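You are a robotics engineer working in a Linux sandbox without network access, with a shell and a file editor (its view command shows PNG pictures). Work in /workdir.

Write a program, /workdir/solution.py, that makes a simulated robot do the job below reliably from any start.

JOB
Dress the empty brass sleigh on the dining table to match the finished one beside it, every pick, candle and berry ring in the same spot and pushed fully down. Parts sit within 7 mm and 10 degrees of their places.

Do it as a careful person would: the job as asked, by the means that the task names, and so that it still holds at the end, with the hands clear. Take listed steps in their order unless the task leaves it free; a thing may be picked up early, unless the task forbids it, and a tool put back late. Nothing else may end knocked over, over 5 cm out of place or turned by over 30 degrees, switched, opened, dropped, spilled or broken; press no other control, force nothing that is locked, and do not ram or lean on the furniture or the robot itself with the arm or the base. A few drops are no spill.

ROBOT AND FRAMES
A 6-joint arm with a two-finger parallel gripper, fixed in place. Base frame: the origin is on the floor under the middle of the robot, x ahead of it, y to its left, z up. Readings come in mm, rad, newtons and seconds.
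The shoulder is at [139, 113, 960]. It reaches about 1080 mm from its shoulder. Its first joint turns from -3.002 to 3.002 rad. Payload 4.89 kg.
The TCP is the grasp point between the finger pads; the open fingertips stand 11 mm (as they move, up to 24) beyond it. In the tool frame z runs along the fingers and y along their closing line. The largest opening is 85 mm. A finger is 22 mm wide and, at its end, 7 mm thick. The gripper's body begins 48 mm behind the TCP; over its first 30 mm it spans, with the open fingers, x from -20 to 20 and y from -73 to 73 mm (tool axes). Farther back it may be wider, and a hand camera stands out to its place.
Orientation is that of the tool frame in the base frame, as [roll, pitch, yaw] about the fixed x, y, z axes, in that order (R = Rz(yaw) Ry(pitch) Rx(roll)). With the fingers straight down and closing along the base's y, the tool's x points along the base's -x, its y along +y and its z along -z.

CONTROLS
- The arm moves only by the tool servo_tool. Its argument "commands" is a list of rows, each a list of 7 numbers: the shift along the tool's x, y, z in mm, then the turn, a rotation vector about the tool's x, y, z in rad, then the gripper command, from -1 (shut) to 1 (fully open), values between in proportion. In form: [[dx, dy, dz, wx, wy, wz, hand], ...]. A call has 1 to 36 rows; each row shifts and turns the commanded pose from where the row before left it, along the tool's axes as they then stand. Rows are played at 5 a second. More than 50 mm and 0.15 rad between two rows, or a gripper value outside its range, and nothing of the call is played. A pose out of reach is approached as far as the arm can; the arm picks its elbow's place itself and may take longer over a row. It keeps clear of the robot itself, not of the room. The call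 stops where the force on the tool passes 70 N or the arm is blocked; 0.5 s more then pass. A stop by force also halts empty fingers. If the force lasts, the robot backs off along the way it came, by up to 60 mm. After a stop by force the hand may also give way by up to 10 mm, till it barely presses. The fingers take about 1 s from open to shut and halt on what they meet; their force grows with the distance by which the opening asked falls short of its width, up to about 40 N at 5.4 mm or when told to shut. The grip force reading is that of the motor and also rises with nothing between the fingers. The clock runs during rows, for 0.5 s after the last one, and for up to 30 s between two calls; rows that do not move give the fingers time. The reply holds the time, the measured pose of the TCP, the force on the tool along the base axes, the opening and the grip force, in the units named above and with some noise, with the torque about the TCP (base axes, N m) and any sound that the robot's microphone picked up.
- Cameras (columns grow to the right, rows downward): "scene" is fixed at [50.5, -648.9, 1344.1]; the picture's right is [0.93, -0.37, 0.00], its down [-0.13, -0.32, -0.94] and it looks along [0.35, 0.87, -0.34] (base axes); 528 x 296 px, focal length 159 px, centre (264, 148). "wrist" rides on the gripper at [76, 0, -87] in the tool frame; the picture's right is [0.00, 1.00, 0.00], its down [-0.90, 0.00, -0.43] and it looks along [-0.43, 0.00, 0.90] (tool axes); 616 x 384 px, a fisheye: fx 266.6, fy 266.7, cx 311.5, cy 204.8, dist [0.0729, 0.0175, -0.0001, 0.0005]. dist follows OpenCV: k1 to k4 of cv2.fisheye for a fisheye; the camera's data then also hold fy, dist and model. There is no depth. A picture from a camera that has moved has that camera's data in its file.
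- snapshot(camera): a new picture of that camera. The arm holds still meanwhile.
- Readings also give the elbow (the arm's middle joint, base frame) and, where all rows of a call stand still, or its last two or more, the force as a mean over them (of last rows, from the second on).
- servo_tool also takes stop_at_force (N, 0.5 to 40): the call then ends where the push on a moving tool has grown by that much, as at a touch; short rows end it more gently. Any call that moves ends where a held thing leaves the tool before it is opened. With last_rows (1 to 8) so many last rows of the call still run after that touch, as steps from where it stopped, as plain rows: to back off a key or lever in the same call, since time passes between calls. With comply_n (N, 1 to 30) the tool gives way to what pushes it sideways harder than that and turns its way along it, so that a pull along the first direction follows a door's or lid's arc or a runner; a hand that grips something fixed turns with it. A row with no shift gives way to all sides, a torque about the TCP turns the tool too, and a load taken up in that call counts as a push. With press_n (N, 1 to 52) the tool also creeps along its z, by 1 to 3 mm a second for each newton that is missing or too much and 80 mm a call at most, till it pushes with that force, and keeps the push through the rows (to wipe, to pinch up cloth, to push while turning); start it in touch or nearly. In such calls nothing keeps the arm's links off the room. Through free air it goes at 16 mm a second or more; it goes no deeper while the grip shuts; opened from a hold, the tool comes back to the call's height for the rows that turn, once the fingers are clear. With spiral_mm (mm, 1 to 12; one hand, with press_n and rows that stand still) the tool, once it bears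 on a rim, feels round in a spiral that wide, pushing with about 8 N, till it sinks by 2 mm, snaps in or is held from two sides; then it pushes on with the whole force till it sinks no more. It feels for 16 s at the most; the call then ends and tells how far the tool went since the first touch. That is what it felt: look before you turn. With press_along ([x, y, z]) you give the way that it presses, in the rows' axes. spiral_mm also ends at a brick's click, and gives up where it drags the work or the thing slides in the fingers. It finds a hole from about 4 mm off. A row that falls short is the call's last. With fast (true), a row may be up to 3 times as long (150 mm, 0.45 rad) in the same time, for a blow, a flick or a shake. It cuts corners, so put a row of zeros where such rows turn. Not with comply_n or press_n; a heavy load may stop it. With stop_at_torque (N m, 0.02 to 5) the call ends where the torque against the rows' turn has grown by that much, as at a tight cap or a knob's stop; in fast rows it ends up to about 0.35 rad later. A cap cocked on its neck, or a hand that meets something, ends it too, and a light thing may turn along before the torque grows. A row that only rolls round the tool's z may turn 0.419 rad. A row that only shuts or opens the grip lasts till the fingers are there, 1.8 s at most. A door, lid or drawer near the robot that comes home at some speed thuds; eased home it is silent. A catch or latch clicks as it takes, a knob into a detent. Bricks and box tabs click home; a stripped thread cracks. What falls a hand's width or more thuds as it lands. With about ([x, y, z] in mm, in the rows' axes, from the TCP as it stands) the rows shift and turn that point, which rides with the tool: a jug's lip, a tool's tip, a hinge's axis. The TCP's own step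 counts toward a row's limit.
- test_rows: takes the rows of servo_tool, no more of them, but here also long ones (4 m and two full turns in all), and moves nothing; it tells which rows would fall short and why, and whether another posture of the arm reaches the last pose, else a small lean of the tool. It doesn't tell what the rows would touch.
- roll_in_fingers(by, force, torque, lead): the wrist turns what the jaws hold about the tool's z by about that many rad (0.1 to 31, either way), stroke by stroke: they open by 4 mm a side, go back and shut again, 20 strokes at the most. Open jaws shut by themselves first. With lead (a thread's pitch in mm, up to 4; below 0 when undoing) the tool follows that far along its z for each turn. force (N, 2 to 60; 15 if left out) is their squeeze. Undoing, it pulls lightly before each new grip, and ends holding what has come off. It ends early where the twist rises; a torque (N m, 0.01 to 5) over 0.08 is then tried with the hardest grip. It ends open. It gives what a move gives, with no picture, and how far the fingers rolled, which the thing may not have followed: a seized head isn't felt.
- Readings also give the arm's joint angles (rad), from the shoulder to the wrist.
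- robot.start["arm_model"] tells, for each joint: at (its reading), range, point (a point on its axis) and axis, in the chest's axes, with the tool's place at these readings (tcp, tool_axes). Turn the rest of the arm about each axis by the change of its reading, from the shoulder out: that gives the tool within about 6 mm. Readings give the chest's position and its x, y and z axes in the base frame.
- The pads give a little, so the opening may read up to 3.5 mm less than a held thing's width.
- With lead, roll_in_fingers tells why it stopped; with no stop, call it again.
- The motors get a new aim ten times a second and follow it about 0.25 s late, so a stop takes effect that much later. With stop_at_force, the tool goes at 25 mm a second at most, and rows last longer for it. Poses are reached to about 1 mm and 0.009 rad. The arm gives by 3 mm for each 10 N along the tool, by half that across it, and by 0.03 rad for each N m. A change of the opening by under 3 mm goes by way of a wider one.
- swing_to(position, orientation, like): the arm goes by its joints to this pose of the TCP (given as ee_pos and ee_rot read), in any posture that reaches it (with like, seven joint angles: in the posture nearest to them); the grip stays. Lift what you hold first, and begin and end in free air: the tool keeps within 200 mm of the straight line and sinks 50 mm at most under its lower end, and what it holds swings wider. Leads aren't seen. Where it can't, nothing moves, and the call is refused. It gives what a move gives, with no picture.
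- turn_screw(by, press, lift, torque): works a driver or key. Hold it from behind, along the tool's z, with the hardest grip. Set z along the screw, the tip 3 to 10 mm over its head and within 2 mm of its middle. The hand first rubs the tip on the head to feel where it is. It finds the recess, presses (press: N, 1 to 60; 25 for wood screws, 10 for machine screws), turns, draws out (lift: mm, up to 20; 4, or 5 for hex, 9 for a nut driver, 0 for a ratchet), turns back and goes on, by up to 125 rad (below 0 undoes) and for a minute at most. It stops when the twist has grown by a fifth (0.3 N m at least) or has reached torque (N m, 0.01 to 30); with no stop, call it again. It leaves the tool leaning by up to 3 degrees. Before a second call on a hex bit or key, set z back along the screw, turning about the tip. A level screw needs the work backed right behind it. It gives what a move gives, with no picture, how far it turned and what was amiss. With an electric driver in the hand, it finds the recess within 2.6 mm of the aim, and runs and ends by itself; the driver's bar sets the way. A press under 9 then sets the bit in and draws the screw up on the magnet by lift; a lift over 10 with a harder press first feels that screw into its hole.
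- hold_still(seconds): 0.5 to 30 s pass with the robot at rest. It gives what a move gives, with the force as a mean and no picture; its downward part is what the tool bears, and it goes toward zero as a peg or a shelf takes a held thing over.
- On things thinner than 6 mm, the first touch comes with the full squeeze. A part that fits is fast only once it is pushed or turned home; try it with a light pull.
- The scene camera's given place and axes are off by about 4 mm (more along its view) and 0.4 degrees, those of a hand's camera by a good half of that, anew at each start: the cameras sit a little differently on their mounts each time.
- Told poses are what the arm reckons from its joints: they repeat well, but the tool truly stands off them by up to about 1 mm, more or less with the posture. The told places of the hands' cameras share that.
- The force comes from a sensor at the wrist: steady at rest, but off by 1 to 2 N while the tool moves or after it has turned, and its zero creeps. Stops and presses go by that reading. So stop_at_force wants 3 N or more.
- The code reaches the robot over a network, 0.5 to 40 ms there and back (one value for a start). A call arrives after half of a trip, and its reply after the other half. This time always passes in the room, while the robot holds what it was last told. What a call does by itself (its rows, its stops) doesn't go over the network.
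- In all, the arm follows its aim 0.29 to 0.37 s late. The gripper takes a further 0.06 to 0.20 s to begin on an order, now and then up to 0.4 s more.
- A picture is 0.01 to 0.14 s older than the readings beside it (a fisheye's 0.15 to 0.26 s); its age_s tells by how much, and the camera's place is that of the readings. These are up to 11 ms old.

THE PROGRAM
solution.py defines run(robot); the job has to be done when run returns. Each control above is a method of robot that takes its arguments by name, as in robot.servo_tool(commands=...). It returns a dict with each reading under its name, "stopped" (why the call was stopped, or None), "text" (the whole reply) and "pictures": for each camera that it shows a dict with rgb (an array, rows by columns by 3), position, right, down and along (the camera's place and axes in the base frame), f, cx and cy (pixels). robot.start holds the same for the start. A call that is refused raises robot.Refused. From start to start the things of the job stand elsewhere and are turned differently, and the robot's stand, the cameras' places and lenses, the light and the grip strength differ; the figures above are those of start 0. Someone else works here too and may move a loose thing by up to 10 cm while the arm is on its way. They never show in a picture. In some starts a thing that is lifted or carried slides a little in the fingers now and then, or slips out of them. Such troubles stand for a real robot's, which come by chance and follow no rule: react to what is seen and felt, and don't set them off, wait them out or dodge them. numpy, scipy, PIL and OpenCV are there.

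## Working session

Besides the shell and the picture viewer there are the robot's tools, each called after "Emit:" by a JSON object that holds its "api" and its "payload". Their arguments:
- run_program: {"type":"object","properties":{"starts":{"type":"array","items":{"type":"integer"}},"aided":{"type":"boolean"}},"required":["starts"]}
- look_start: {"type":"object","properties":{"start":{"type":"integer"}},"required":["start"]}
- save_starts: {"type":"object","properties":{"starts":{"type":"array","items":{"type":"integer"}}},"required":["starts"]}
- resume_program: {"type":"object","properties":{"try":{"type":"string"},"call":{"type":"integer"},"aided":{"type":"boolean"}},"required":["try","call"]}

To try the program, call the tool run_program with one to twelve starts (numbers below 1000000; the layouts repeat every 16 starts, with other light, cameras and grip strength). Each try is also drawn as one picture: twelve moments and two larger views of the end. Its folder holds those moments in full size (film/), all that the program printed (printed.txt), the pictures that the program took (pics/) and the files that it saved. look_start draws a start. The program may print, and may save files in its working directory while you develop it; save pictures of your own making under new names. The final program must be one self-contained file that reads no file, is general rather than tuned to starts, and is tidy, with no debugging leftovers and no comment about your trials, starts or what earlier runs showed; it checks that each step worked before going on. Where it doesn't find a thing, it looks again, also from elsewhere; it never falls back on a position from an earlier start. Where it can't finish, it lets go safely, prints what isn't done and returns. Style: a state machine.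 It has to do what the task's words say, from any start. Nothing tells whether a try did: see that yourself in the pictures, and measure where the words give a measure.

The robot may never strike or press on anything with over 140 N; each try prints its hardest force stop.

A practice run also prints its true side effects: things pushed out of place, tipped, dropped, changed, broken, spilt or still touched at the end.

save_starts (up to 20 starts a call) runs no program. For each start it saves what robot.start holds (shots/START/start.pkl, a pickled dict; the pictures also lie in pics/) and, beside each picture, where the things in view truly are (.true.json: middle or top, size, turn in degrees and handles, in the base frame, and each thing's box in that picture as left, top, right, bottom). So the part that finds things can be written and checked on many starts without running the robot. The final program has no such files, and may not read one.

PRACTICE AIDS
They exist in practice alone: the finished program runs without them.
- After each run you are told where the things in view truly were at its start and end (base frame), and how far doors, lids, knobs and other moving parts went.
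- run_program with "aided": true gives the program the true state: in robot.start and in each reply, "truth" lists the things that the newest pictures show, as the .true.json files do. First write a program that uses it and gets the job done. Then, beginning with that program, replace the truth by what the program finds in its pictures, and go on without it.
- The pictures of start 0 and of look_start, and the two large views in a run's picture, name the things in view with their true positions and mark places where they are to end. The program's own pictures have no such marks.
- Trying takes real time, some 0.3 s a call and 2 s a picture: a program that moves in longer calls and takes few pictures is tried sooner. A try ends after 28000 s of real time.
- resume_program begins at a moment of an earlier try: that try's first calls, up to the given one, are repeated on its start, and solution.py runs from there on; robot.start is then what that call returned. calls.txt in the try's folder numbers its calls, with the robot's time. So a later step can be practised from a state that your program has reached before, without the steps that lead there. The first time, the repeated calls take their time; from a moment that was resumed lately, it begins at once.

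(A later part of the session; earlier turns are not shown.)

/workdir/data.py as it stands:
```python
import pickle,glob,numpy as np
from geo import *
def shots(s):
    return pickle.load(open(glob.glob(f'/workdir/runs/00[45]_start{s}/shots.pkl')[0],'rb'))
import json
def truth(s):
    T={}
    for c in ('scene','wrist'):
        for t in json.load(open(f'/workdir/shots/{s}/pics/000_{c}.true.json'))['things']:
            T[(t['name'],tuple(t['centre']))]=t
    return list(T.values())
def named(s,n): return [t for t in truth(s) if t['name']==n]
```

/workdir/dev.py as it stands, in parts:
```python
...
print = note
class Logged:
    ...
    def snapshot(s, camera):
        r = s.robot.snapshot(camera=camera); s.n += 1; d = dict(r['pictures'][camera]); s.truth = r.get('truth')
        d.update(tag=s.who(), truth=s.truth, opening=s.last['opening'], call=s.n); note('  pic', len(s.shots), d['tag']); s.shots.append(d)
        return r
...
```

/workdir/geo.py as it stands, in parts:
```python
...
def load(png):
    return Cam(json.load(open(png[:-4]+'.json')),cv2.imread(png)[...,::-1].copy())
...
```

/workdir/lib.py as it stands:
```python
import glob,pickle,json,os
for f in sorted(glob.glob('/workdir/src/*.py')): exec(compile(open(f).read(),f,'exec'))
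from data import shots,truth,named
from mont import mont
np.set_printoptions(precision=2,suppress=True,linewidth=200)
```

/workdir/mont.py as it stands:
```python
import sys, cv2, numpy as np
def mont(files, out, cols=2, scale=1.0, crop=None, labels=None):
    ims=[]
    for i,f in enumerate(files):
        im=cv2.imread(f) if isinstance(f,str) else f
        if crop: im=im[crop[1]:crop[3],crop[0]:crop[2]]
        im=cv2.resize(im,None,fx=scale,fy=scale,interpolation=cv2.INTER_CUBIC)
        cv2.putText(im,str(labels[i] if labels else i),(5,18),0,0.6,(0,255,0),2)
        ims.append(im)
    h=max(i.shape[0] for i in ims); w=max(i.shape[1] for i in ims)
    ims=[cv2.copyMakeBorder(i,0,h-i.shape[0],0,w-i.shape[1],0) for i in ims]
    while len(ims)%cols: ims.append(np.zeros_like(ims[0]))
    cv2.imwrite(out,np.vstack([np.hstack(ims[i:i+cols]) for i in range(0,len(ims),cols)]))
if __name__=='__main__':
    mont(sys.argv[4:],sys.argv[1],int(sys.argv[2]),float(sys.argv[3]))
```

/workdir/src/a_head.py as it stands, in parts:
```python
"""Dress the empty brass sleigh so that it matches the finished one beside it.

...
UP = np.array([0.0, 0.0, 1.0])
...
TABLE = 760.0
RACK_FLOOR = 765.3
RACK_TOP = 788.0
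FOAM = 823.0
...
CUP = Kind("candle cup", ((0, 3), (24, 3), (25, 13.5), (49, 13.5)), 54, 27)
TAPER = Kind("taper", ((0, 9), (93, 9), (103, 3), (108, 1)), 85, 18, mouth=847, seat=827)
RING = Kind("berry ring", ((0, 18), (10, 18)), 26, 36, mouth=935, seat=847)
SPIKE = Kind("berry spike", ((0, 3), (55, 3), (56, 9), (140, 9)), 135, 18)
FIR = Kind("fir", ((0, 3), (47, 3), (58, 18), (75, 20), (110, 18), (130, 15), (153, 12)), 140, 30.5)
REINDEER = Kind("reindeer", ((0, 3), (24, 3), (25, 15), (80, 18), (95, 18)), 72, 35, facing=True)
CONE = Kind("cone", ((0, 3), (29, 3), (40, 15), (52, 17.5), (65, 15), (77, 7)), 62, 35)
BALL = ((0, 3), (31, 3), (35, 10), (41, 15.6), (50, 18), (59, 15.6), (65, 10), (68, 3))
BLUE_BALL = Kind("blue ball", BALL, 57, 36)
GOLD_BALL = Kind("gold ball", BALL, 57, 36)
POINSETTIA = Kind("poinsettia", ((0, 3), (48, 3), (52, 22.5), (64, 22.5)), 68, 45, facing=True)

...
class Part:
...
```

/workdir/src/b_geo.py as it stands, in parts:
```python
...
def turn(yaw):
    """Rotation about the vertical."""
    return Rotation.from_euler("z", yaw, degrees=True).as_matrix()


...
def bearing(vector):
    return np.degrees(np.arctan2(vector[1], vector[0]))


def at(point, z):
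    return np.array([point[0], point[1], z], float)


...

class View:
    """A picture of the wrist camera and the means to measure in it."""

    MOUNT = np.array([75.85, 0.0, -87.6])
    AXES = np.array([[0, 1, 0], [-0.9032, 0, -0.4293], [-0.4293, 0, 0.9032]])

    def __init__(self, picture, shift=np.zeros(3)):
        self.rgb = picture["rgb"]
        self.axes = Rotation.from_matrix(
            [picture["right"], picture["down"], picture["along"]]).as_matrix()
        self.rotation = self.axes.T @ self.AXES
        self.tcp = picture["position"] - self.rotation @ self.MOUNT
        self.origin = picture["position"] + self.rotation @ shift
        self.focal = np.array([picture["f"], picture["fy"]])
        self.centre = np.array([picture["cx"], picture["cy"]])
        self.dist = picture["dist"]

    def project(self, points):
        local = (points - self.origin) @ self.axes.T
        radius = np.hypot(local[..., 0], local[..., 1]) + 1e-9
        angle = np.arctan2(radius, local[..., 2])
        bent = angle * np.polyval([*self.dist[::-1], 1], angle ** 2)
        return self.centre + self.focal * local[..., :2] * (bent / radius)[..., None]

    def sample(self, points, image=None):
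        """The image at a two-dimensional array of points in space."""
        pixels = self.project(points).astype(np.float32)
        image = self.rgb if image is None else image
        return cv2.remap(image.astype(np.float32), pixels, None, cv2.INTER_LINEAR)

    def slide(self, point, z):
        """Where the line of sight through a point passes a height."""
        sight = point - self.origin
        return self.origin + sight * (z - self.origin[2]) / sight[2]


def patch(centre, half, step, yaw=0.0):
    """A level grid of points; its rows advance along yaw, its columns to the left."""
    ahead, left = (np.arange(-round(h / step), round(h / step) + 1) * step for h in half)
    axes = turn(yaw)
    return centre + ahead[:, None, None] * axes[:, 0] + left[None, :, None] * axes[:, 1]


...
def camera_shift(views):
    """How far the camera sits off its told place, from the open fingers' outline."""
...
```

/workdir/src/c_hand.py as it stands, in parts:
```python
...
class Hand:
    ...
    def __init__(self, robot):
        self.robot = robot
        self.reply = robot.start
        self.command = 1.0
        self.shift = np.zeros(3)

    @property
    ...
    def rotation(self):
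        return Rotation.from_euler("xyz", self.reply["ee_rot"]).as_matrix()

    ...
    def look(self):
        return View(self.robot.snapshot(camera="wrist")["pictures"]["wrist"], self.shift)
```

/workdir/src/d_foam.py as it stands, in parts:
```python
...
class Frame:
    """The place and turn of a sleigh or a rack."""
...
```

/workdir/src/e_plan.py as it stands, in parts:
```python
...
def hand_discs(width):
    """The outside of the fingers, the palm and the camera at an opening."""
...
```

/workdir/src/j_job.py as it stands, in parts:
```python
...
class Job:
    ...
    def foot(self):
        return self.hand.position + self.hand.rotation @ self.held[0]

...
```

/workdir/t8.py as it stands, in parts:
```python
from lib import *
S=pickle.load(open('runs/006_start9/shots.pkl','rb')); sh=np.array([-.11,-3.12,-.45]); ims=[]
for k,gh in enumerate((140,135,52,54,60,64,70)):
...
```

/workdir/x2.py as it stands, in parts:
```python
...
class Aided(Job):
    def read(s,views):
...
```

```bash
cd /workdir; grep -E "^(insert|pressed|approach|align)" runs/009_start9/log.txt | cut -c1-170 | head -40; cat > t9.py <<'E'
from lib import *
ims=[]
for s in (0,2,4,5,7,11,13,14):
    S=shots(s); ims.append(S[1]['rgb'][::-1,::-1,::-1][60:330].copy()); ims.append(S[3]['rgb'][::-1,::-1,::-1][40:310,150:500].copy())
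ims=[np.hstack(ims[i:i+2]) for i in range(0,len(ims),2)]
mont(ims,'v/a.png',2,1,labels=(0,2,4,5,7,11,13,14))
E
python3 t9.py
```

```text
approach candle cup 7 [30.0, 4.58, 4.03] 5.5 5.39
align candle cup target [832.44, -412.55, 831.69] exp [832.27, -411.47, 832.08] seen [832.95, -411.41, 832.08]
align candle cup target [832.35, -412.84, 831.69] exp [833.68, -412.25, 832.01] seen [833.46, -412.27, 832.01]
align candle cup target [832.61, -412.75, 831.69] exp [832.95, -413.04, 833.2] seen [833.17, -413.02, 833.2]
align candle cup target [832.35, -412.49, 831.69] exp [832.45, -412.11, 832.68] seen [832.45, -412.11, 832.68]
insert candle cup short -0.61 F [0.38, 0.8, 0.26] off [-0.65, -0.53]
pressed candle cup -0.61 [-0.42, 0.82, 4.74]
approach candle cup 10 [30.0, 26.77, 4.08] 6.0 5.39
align candle cup target [822.28, -268.87, 831.67] exp [822.66, -267.82, 832.25] seen [823.54, -267.51, 832.25]
align candle cup target [822.16, -268.73, 831.67] exp [823.04, -268.19, 832.14] seen [823.04, -268.19, 832.14]
align candle cup target [822.19, -268.93, 831.67] exp [823.04, -268.18, 832.13] seen [823.04, -268.18, 832.13]
align candle cup target [822.27, -268.78, 831.67] exp [823.04, -268.18, 832.13] seen [823.04, -268.18, 832.13]
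align candle cup target [822.22, -268.97, 831.67] exp [822.98, -268.45, 833.17] seen [822.98, -268.45, 833.17]
insert candle cup short -0.52 F [-0.49, -0.36, 0.47] off [-0.72, -0.16]
pressed candle cup -0.52 [-0.81, 0.53, 5.74]
approach taper 7 [30.0, 25.78, 4.07] 5.67 6.0
align taper target [832.45, -412.12, 856.0] exp [832.94, -412.66, 857.17] seen [832.94, -412.66, 857.17]
align taper target [832.16, -412.25, 856.0] exp [832.62, -411.29, 856.95] seen [832.62, -411.29, 856.95]
align taper target [832.15, -412.22, 856.0] exp [832.72, -411.28, 856.85] seen [832.72, -411.28, 856.85]
align taper target [832.11, -412.36, 856.0] exp [832.62, -411.39, 856.84] seen [832.62, -411.39, 856.84]
align taper target [832.54, -412.15, 856.0] exp [833.05, -412.67, 855.86] seen [833.05, -412.67, 855.86]
insert taper short 0.27 F [0.4, -0.5, 4.75] off [-0.5, -1.28]
pressed taper 0.07 [-0.38, -0.09, 4.68]
approach taper 10 [30.0, 17.76, 4.12] 5.5 6.0
align taper target [821.89, -268.86, 856.0] exp [822.99, -267.79, 857.27] seen [822.99, -267.79, 857.27]
align taper target [821.93, -268.81, 856.0] exp [822.29, -268.42, 856.46] seen [822.29, -268.42, 856.46]
insert taper short 0.19 F [-0.13, -0.8, 1.37] off [-0.18, -0.21]
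pressed taper -0.01 [-0.61, -0.45, 5.49]
approach berry ring 7 [30.0, -25.89, 4.14] 6.0 6.0
align berry ring target [832.14, -412.23, 944.0] exp [833.42, -411.8, 945.15] seen [833.42, -411.8, 945.15]
insert berry ring short 0.2 F [-0.66, 0.81, 4.94] off [1.75, -0.25]
pressed berry ring 0.1 [-0.41, 0.4, 5.04]
```

View /workdir/v/a.png

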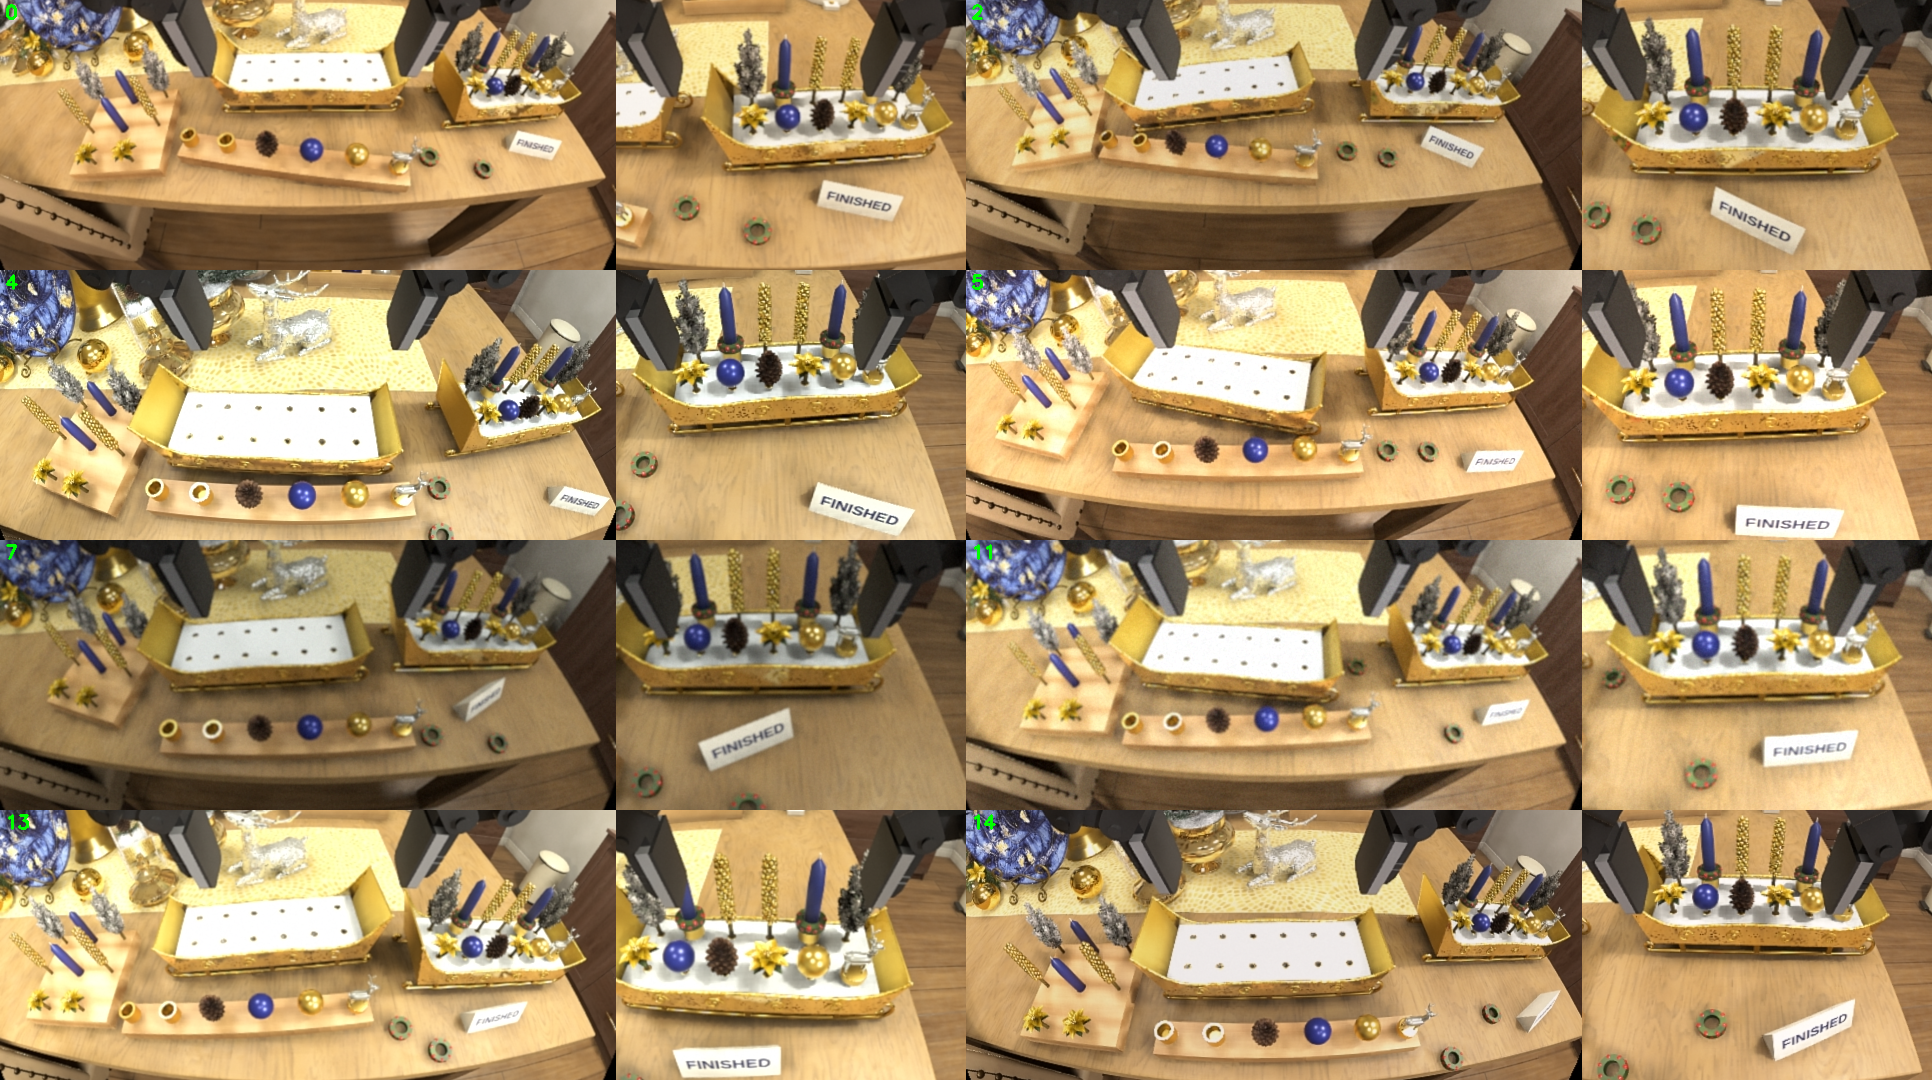

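```bash
cd /workdir; cat >> lib.py <<'E'
NAMES={'candle cup':CUP,'short taper':TAPER,'berry ring':RING,'berry spike':SPIKE,'snowy fir pick':FIR,'reindeer pick':REINDEER,'cone pick':CONE,'ball pick':BLUE_BALL,'poinsettia pick':POINSETTIA}
def tparts(T):
    P=[]
    for t in T:
        if t['name'] in NAMES:
            f=np.array([*t['centre'][:2],t['foot_top_z'][0]],float)
            if t['name']=='reindeer pick': f[:2]-=2*turn(t['yaw'])[:2,0]
            if abs(f[2]-RACK_FLOOR)<2: f[2]=RACK_FLOOR
            P.append(Part(NAMES[t['name']],f,t['yaw']+90))
    B=[p for p in P if p.kind is BLUE_BALL]
    if len(B)==2: min(B,key=lambda p:p.foot[1]).kind=GOLD_BALL
    return P
E
cat > t10.py <<'E'
from lib import *
D={}
def feat(c,ref):
    L=np.log((c+8)/(ref+8)); return np.stack([L[...,0]-L[...,1],L[...,2]-L[...,1],L[...,1]],-1)
for s in range(16):
    S=shots(s); sh=camera_shift([View(d) for d in S]); V=[View(d,sh) for d in S]; t=named(s,'brass sleigh')[0]; c=np.array(t['centre'])
    pts=patch(at(c+(-110,-200,0),TABLE),(50,250),5); ref=np.median(np.concatenate([v.sample(pts).reshape(-1,3) for v in V[1:3]]),0); print(s,ref,end=' ')
    def add(n,v,P): D.setdefault(n,[]).append(feat(v.sample(P),ref).reshape(-1,3))
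    add('table',V[2],patch(at(c+(-120,-400,0),TABLE),(40,80),3)); add('foam',V[6],patch(at(c,FOAM),(15,100),3)); add('runner',V[7],patch(at(c+(150,0,0),TABLE),(15,100),3))
    for p in tparts(truth(s)):
        rng={'candle cup':(28,47,10),'taper':(35,90,6),'berry spike':(62,135,6),'fir':(60,110,10),'cone':(42,65,10),'blue ball':(40,60,10),'gold ball':(40,60,10),'poinsettia':(55,62,12),'reindeer':(55,61,10),'berry ring':(9,10,0)}[p.kind.name]
        for v in ([V[8],V[1]] if p.foot[1]<-70 else [V[10],V[0]]):
            if p.kind is RING:
                a=np.arange(0,6.28,.1); add('ring',V[2],p.foot+np.stack([14*np.cos(a),14*np.sin(a),0*a+10],-1)[None]); continue
            n=turn(bearing(p.foot-v.origin))[:,1]; add(p.kind.name,v,p.foot+np.linspace(*rng[:2],15)[:,None,None]*UP+np.linspace(-1,1,9)[None,:,None]*rng[2]*n)
            if p.kind is TAPER: add('rack',v,patch(at(p.foot+(-35,0,0),RACK_TOP),(8,30),3))
            if p.kind in(POINSETTIA,SPIKE) and v is V[10]: add('stem',v,p.foot+np.linspace(26,36,9)[:,None,None]*UP+np.linspace(-1,1,3)[None,:,None]*n)
print()
ims=[]
for n,A in D.items():
    A=np.concatenate(A); print(f'{n:12s}',np.percentile(A[:,0],[10,50,90]),np.percentile(A[:,1],[10,50,90]),np.percentile(A[:,2],[10,50,90]))
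    im=np.full((300,300,3),255,np.uint8); cv2.line(im,(150,0),(150,300),(0,0,0)); cv2.line(im,(0,150),(300,150),(0,0,0))
    for u,v,l in A[np.random.permutation(len(A))[:1500]]: cv2.circle(im,(int(150+u*200),int(150-v*100)),1,(int(np.clip(-l*170,0,255)),0,int(np.clip(170+l*170,0,255))),-1)
    ims.append(im)
mont(ims,'v/a.png',5,1,labels=list(D))
E
python3 t10.py
```

```text
0 [198.86 155.4   98.58] 1 [200.71 157.88 102.81] 2 [196.16 155.82 101.55] 3 [205.93 163.87 107.63] 4 [221.1  185.72 131.19] 5 [220.33 172.42 113.42] 6 [196.61 161.11 105.71] 7 [136.   110.02  73.69] 8 [225.34 174.3  113.93] 9 [129.31 101.98  67.25] 10 [182.87 150.92 101.34] 11 [218.34 179.2  123.35] 12 [225.83 182.46 119.18] 13 [206.94 168.71 113.16] 14 [201.7  160.78 111.38] 15 [201.32 159.78 106.06] 
table        [-0.17 -0.01  0.01] [-0.03  0.02  0.27] [-0.2   0.05  0.24]
foam         [-0.24 -0.21 -0.19] [0.34 0.39 0.4 ] [0.32 0.41 0.61]
runner       [-0.18 -0.13 -0.08] [-0.16 -0.01  0.09] [0.17 0.3  0.4 ]
poinsettia   [-0.08  0.01  0.07] [-1.38 -0.84 -0.24] [-0.22  0.01  0.25]
stem         [0.   0.05 0.1 ] [-1.35 -0.4  -0.22] [-0.57 -0.27  0.03]
berry spike  [-0.07 -0.    0.08] [-0.58 -0.29 -0.09] [-0.32 -0.05  0.2 ]
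fir          [-0.18 -0.15 -0.11] [0.2  0.26 0.3 ] [-0.88 -0.41 -0.04]
taper        [-0.17 -0.07  0.02] [0.45 0.77 0.9 ] [-0.99 -0.76 -0.51]
rack         [-0.2  -0.12 -0.01] [0.02 0.1  0.77] [-0.55  0.3   0.41]
candle cup   [-0.17  0.06  0.22] [-0.9  -0.43  0.22] [-0.98 -0.17  0.33]
cone         [0.03 0.08 0.13] [0.09 0.14 0.2 ] [-1.63 -1.3  -0.95]
blue ball    [-0.29 -0.26 -0.24] [0.84 1.04 1.13] [-1.14 -0.72 -0.21]
gold ball    [-0.17 -0.02  0.05] [-0.52 -0.4   0.07] [-0.35 -0.01  0.37]
reindeer     [-0.2  -0.17 -0.07] [0.1  0.29 0.34] [-0.07  0.19  0.38]
ring         [-0.29 -0.14  0.11] [-0.08 -0.03  0.04] [-0.34 -0.17 -0.06]
```

View /workdir/v/a.png

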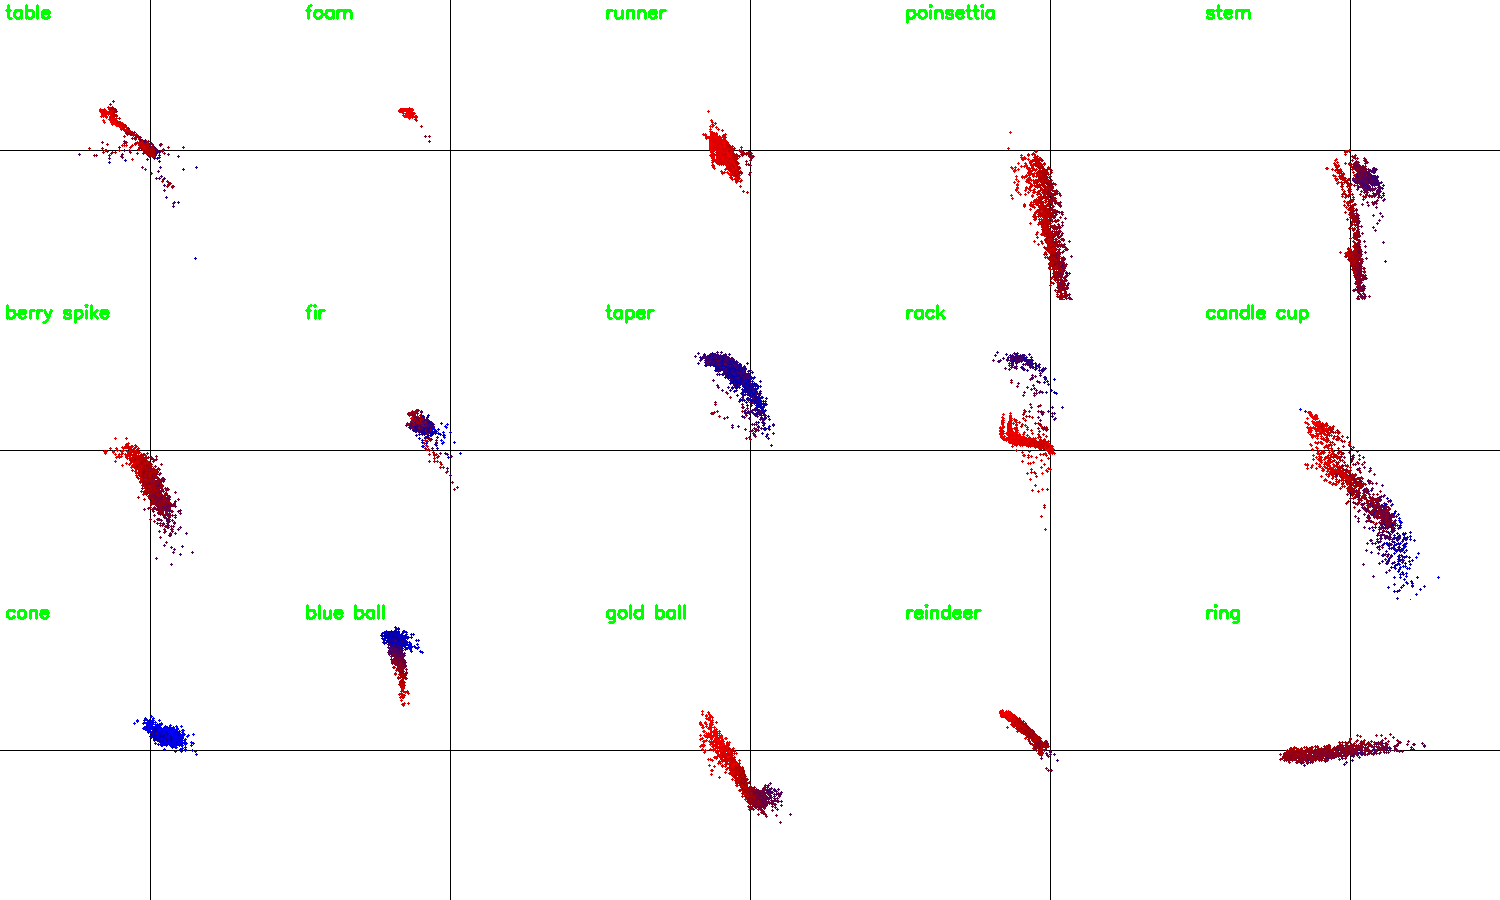

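```bash
cd /workdir; python3 - <<'E'
s=open('src/b_geo.py').read()
s=s.replace('''    def __init__(self, picture, shift=np.zeros(3)):
        self.rgb = picture["rgb"]
''','''    def __init__(self, picture, opening):
        self.rgb = picture["rgb"]
        self.opening = opening
''').replace('''        self.origin = picture["position"] + self.rotation @ shift
''','''        self.origin = np.array(picture["position"], float)
''').replace('''        self.dist = picture["dist"]

''','''        self.dist = picture["dist"]
        self.colours = None

    def calibrate(self, shift, wood):
        """Correct the camera's place, and sort the pixels by colour relative to the table's."""
        self.origin = self.tcp + self.rotation @ (self.MOUNT + shift)
        self.colours = colour_classes(self.rgb, wood)
        hand = hand_discs(self.opening)[:, :3]
        free = np.ones(self.rgb.shape[:2], np.uint8)
        for side in (-1, 1):
            finger = hand[(side * hand[:, 1] > 0) & (hand[:, 2] > -76) & (abs(hand[:, 0]) < 21)]
            inner = [(x, side * 7, -70) for x in (-19, 19)]
            for piece in (finger[finger[:, 2] > -30], np.vstack([finger[finger[:, 2] < -15], inner])):
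                pixels = self.project(self.tcp + piece @ self.rotation.T).round().astype(np.int32)
                cv2.fillConvexPoly(free, cv2.convexHull(pixels), 0)
        self.colours["free"] = free.astype(np.float32)
        for name in self.colours:
            self.colours[name] *= free
        return self

''')
s=s.replace('''class View:''','''def ramp(value, low, high):
    return np.clip((value - low) / (high - low), 0, 1)


def colour_classes(rgb, wood):
    """How much each pixel looks like each material, from 0 to 1."""
    logs = np.log((cv2.GaussianBlur(rgb.astype(np.float32), (0, 0), 0.6) + 8) / (wood + 8)).astype(np.float32)
    light, red, blue = logs[..., 1], logs[..., 0] - logs[..., 1], logs[..., 2] - logs[..., 1]
    neutral = ramp(blue, 0.1, 0.2) * ramp(blue, 0.6, 0.45) * ramp(red, -0.03, -0.1)
    green = ramp(red, -0.1, -0.2) * ramp(blue, 0.18, 0.1) * ramp(light, 0.1, -0.05)
    berry = ramp(red, 0.2, 0.35) * ramp(blue, -0.25, -0.1)
    return {
        "gold": ramp(blue, -0.1, -0.25),
        "blue": ramp(blue, 0.45, 0.65),
        "brown": ramp(light, -0.7, -1.0) * ramp(red, -0.08, 0.0) * ramp(blue, -0.05, 0.05) * ramp(blue, 0.45, 0.3),
        "grey": neutral * ramp(light, 0.15, -0.1),
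        "silver": neutral,
        "white": neutral * ramp(light, 0.0, 0.2),
        "wreath": np.maximum(green, berry),
    }


class View:''')
open('src/b_geo.py','w').write(s)
s=open('src/c_hand.py').read()
s=s.replace("        self.shift = np.zeros(3)\n","        self.calibration = None\n").replace('''        return View(self.robot.snapshot(camera="wrist")["pictures"]["wrist"], self.shift)
''','''        view = View(self.robot.snapshot(camera="wrist")["pictures"]["wrist"], self.opening)
        return view.calibrate(*self.calibration) if self.calibration else view
''')
open('src/c_hand.py','w').write(s)
E
cat >> lib.py <<'E'
def views(S,cal=None):
    V=[View(d,d['opening']) for d in S]; W=[v for v in V if v.opening>83][:cal or 99]
    sh=camera_shift(W); ref=np.median(np.concatenate([v.sample(patch(np.array([740,-400,TABLE]),(40,300),5)).reshape(-1,3) for v in W[:3]]),0)
    return [v.calibrate(sh,ref) for v in V]
def paint(v):
    C=dict(gold=(0,200,255),blue=(255,0,0),brown=(255,0,255),grey=(120,120,120),white=(255,255,255),wreath=(0,255,0))
    im=sum(v.colours[k][...,None]*np.array(c) for k,c in C.items())+(1-v.colours['free'])[...,None]*(v.rgb[...,::-1]*[.5,.5,1]+[0,0,50])
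    return np.clip(im,0,255).astype(np.uint8)[::-1,::-1].copy()
E
cat > t11.py <<'E'
from lib import *
ims=[]
for s in (7,13):
    V=views(shots(s)); ims+=[paint(V[i]) for i in (0,2,3)]+[paint(V[i]) for i in (8,10,4)]
V=views(pickle.load(open('runs/009_start9/shots.pkl','rb'))); ims+=[paint(V[i]) for i in (3,21,38)]
mont(ims,'v/a.png',3,1)
E
python3 t11.py
```

```text
(no output)
```

View /workdir/v/a.png

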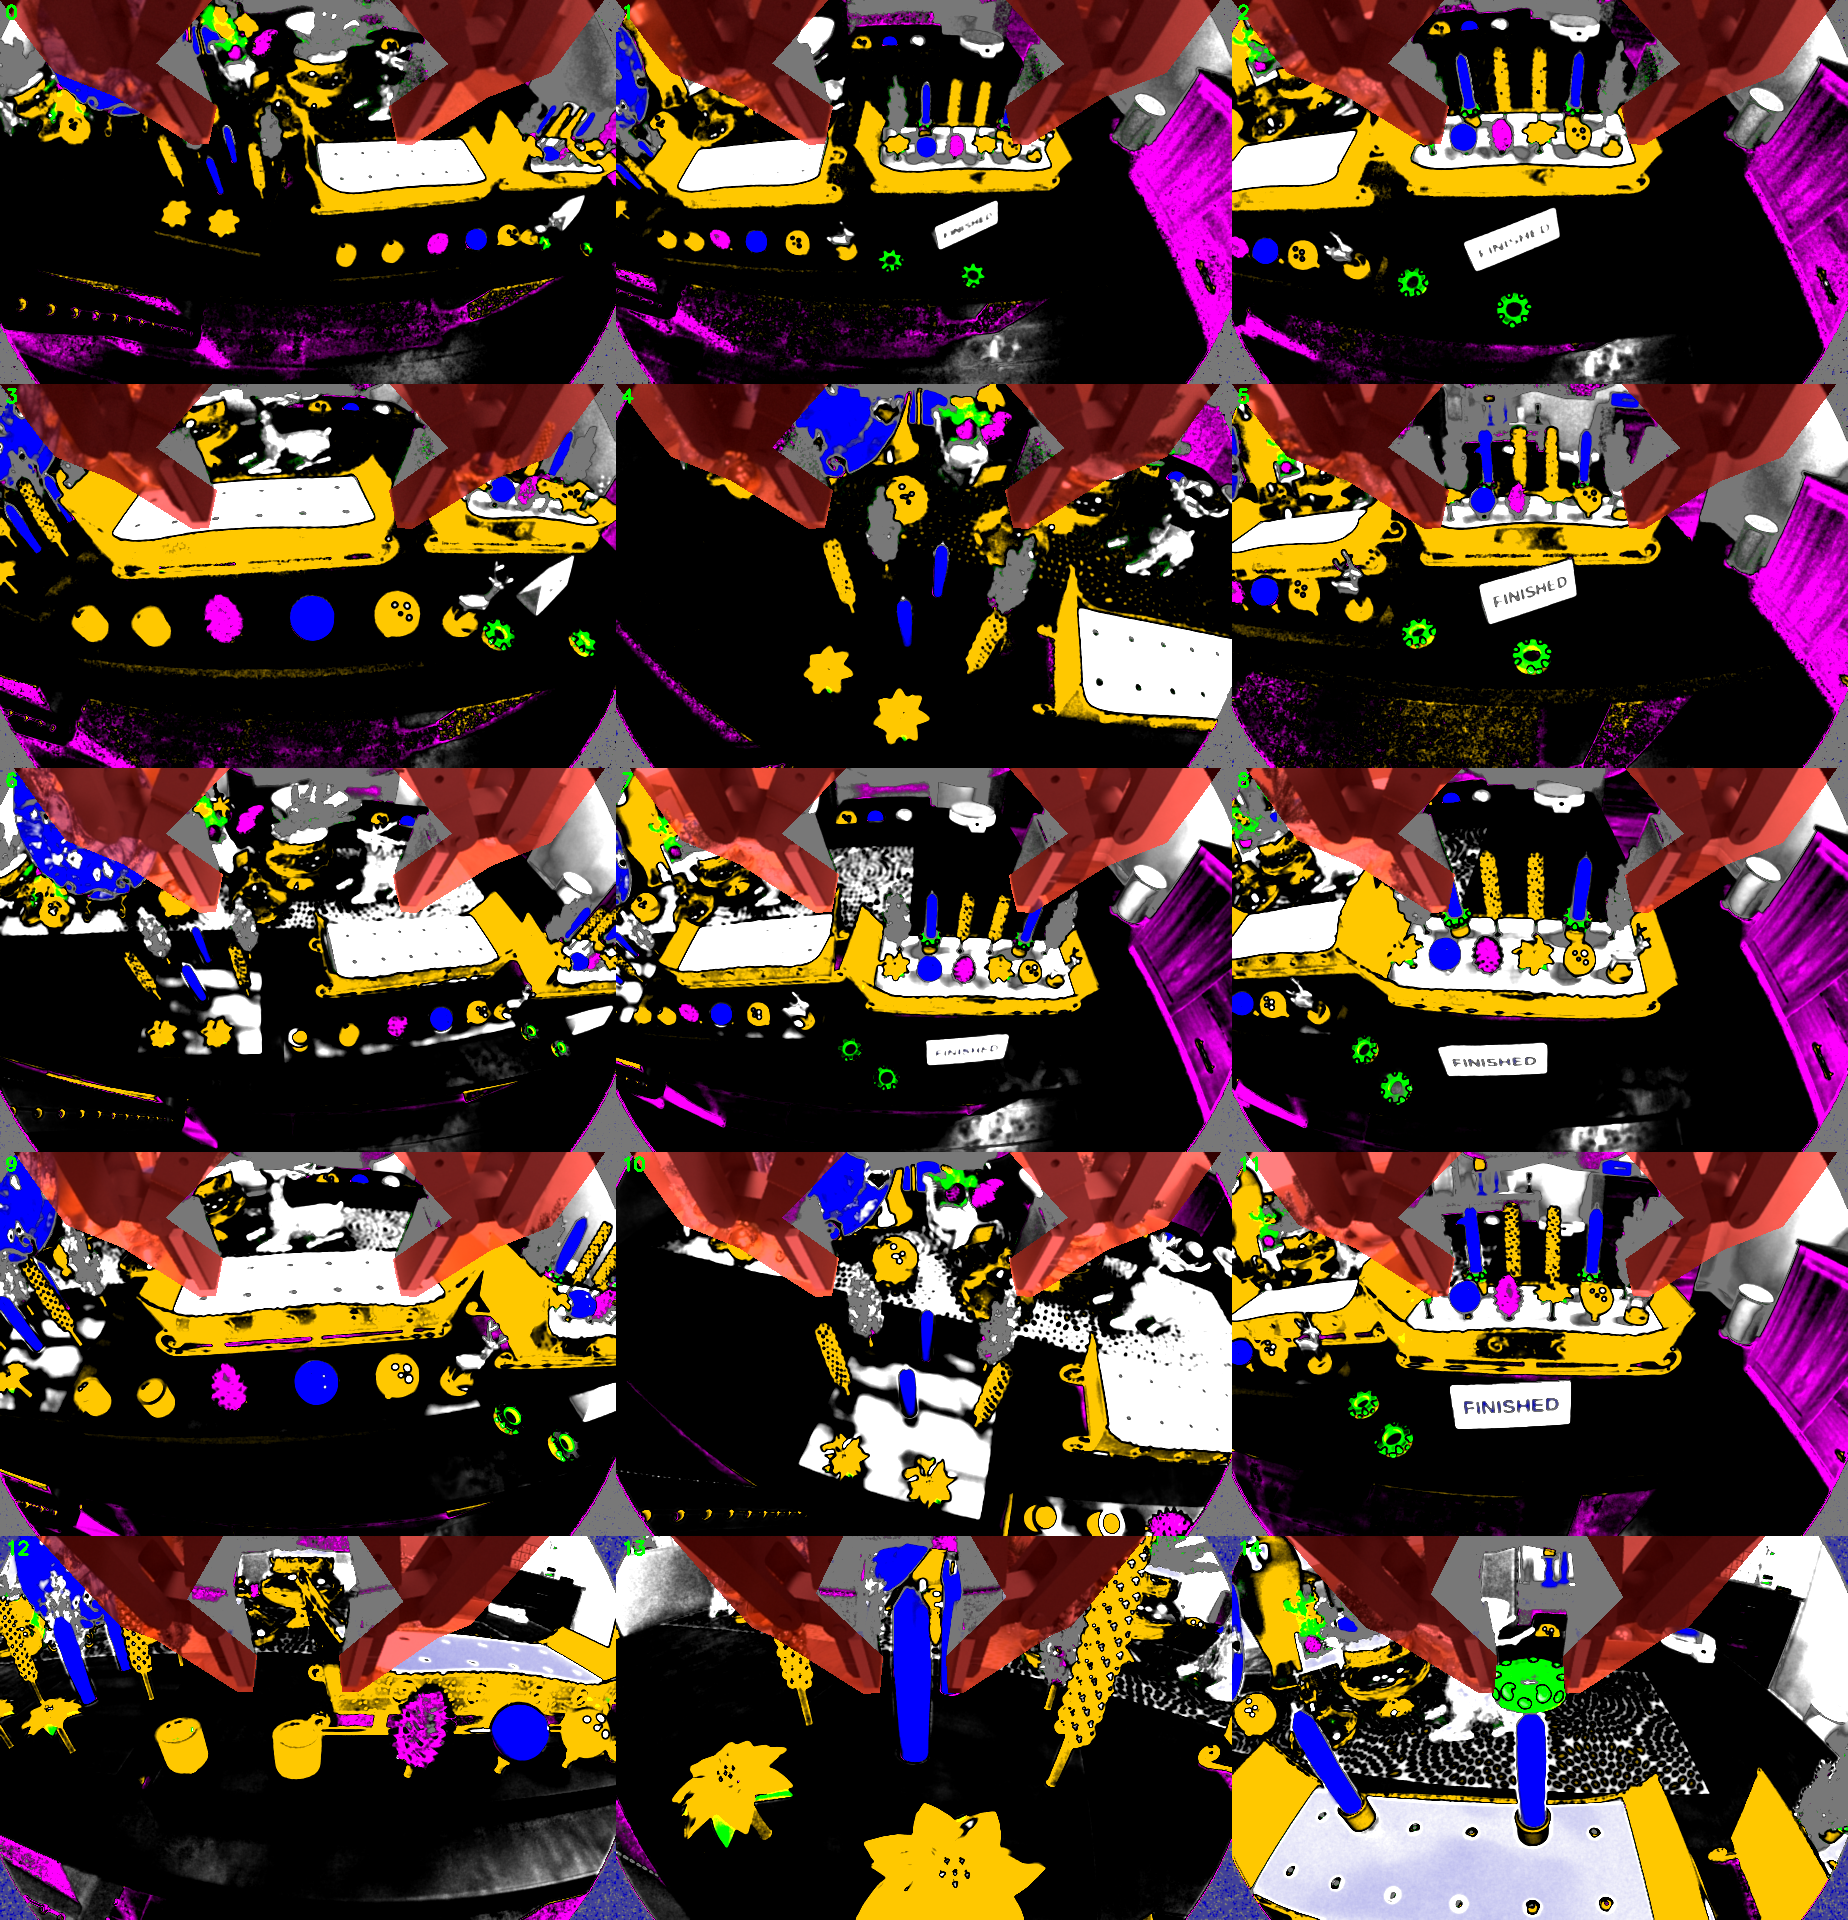

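```bash
cd /workdir; cat > t12.py <<'E'
from lib import *
for run,f in (('009_start9',Frame(np.array([798.7,-342.5]),4)),('006_start9',Frame(np.array([798.7,-342.5]),4))):
  S=pickle.load(open(f'runs/{run}/shots.pkl','rb')); V=views(S)
  for i,v in list(enumerate(V))[:45:2]:
    a=v.sample(patch(at(f.origin,FOAM),(10,60),5,f.yaw)).reshape(-1,3); b=v.sample(patch(np.array([725,-200,TABLE]),(8,60),3)).reshape(-1,3); c=v.sample(patch(np.array([930,-340,TABLE]),(15,60),3)).reshape(-1,3)
    print(i,S[i]['tag'],np.median(a,0),np.median(b,0),np.median(c,0),v.rgb.reshape(-1,3).mean(0))
  break
E
python3 t12.py
```

```text
0 survey [213.97 213.36 206.52] [95.73 75.2  49.88] [179.11 157.04  96.36] [104.55  86.87  60.31]
2 survey [221.94 221.5  214.57] [91.7  71.02 46.03] [191.41 168.34 106.  ] [104.68  87.04  61.23]
4 grasp [224.34 223.57 214.28] [121.38  85.02  48.78] [13.03  8.44  5.38] [92.45 71.87 45.69]
6 align [184.   181.16 170.78] [0. 0. 0.] [180.25 177.25 166.36] [139.72 126.24  97.6 ]
8 align [170.5  168.23 158.81] [0. 0. 0.] [168.31 165.19 155.18] [128.28 115.73  89.16]
10 release [170.5 168.  158. ] [0. 0. 0.] [177.17 174.96 163.41] [132.14 119.34  92.12]
12 grasp [0. 0. 0.] [172.75 129.56  77.36] [102.14  82.33  45.64] [99.44 77.88 49.53]
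14 align [218.21 216.89 207.5 ] [0. 0. 0.] [227.61 226.72 217.78] [143.9  131.21 102.79]
16 align [206.75 205.62 196.75] [0. 0. 0.] [215.69 214.81 206.73] [135.22 123.15  96.2 ]
18 align [203.07 201.97 193.  ] [0. 0. 0.] [211.67 210.71 202.91] [132.94 121.03  94.44]
20 locate [0. 0. 0.] [0. 0. 0.] [0. 0. 0.] [117.54  94.79  60.45]
22 carry [202.   200.97 192.14] [0. 0. 0.] [163.41 139.38  75.08] [117.41 103.94  77.09]
24 align [184.75 182.95 173.73] [0. 0. 0.] [154.23 129.85  72.46] [112.65 100.02  74.61]
26 align [187.56 186.03 176.56] [0. 0. 0.] [156.56 133.14  73.5 ] [114.51 101.7   75.91]
28 release [222.97 220.94 208.97] [0. 0. 0.] [192.33 163.73  89.25] [140.93 125.48  94.3 ]
30 grasp [0. 0. 0.] [0. 0. 0.] [0. 0. 0.] [102.33  81.06  50.42]
32 align [196.12 194.56 184.89] [0. 0. 0.] [184.27 160.6   94.81] [123.11 110.37  84.32]
34 release [215.89 214.08 204.06] [0. 0. 0.] [200.78 175.77 105.5 ] [136.59 122.75  94.25]
36 grasp [0. 0. 0.] [0. 0. 0.] [133.52  87.78  32.9 ] [85.96 66.74 41.77]
38 align [210.78 209.03 200.3 ] [0. 0. 0.] [161.78 136.9   80.44] [119.44 105.37  77.97]
```

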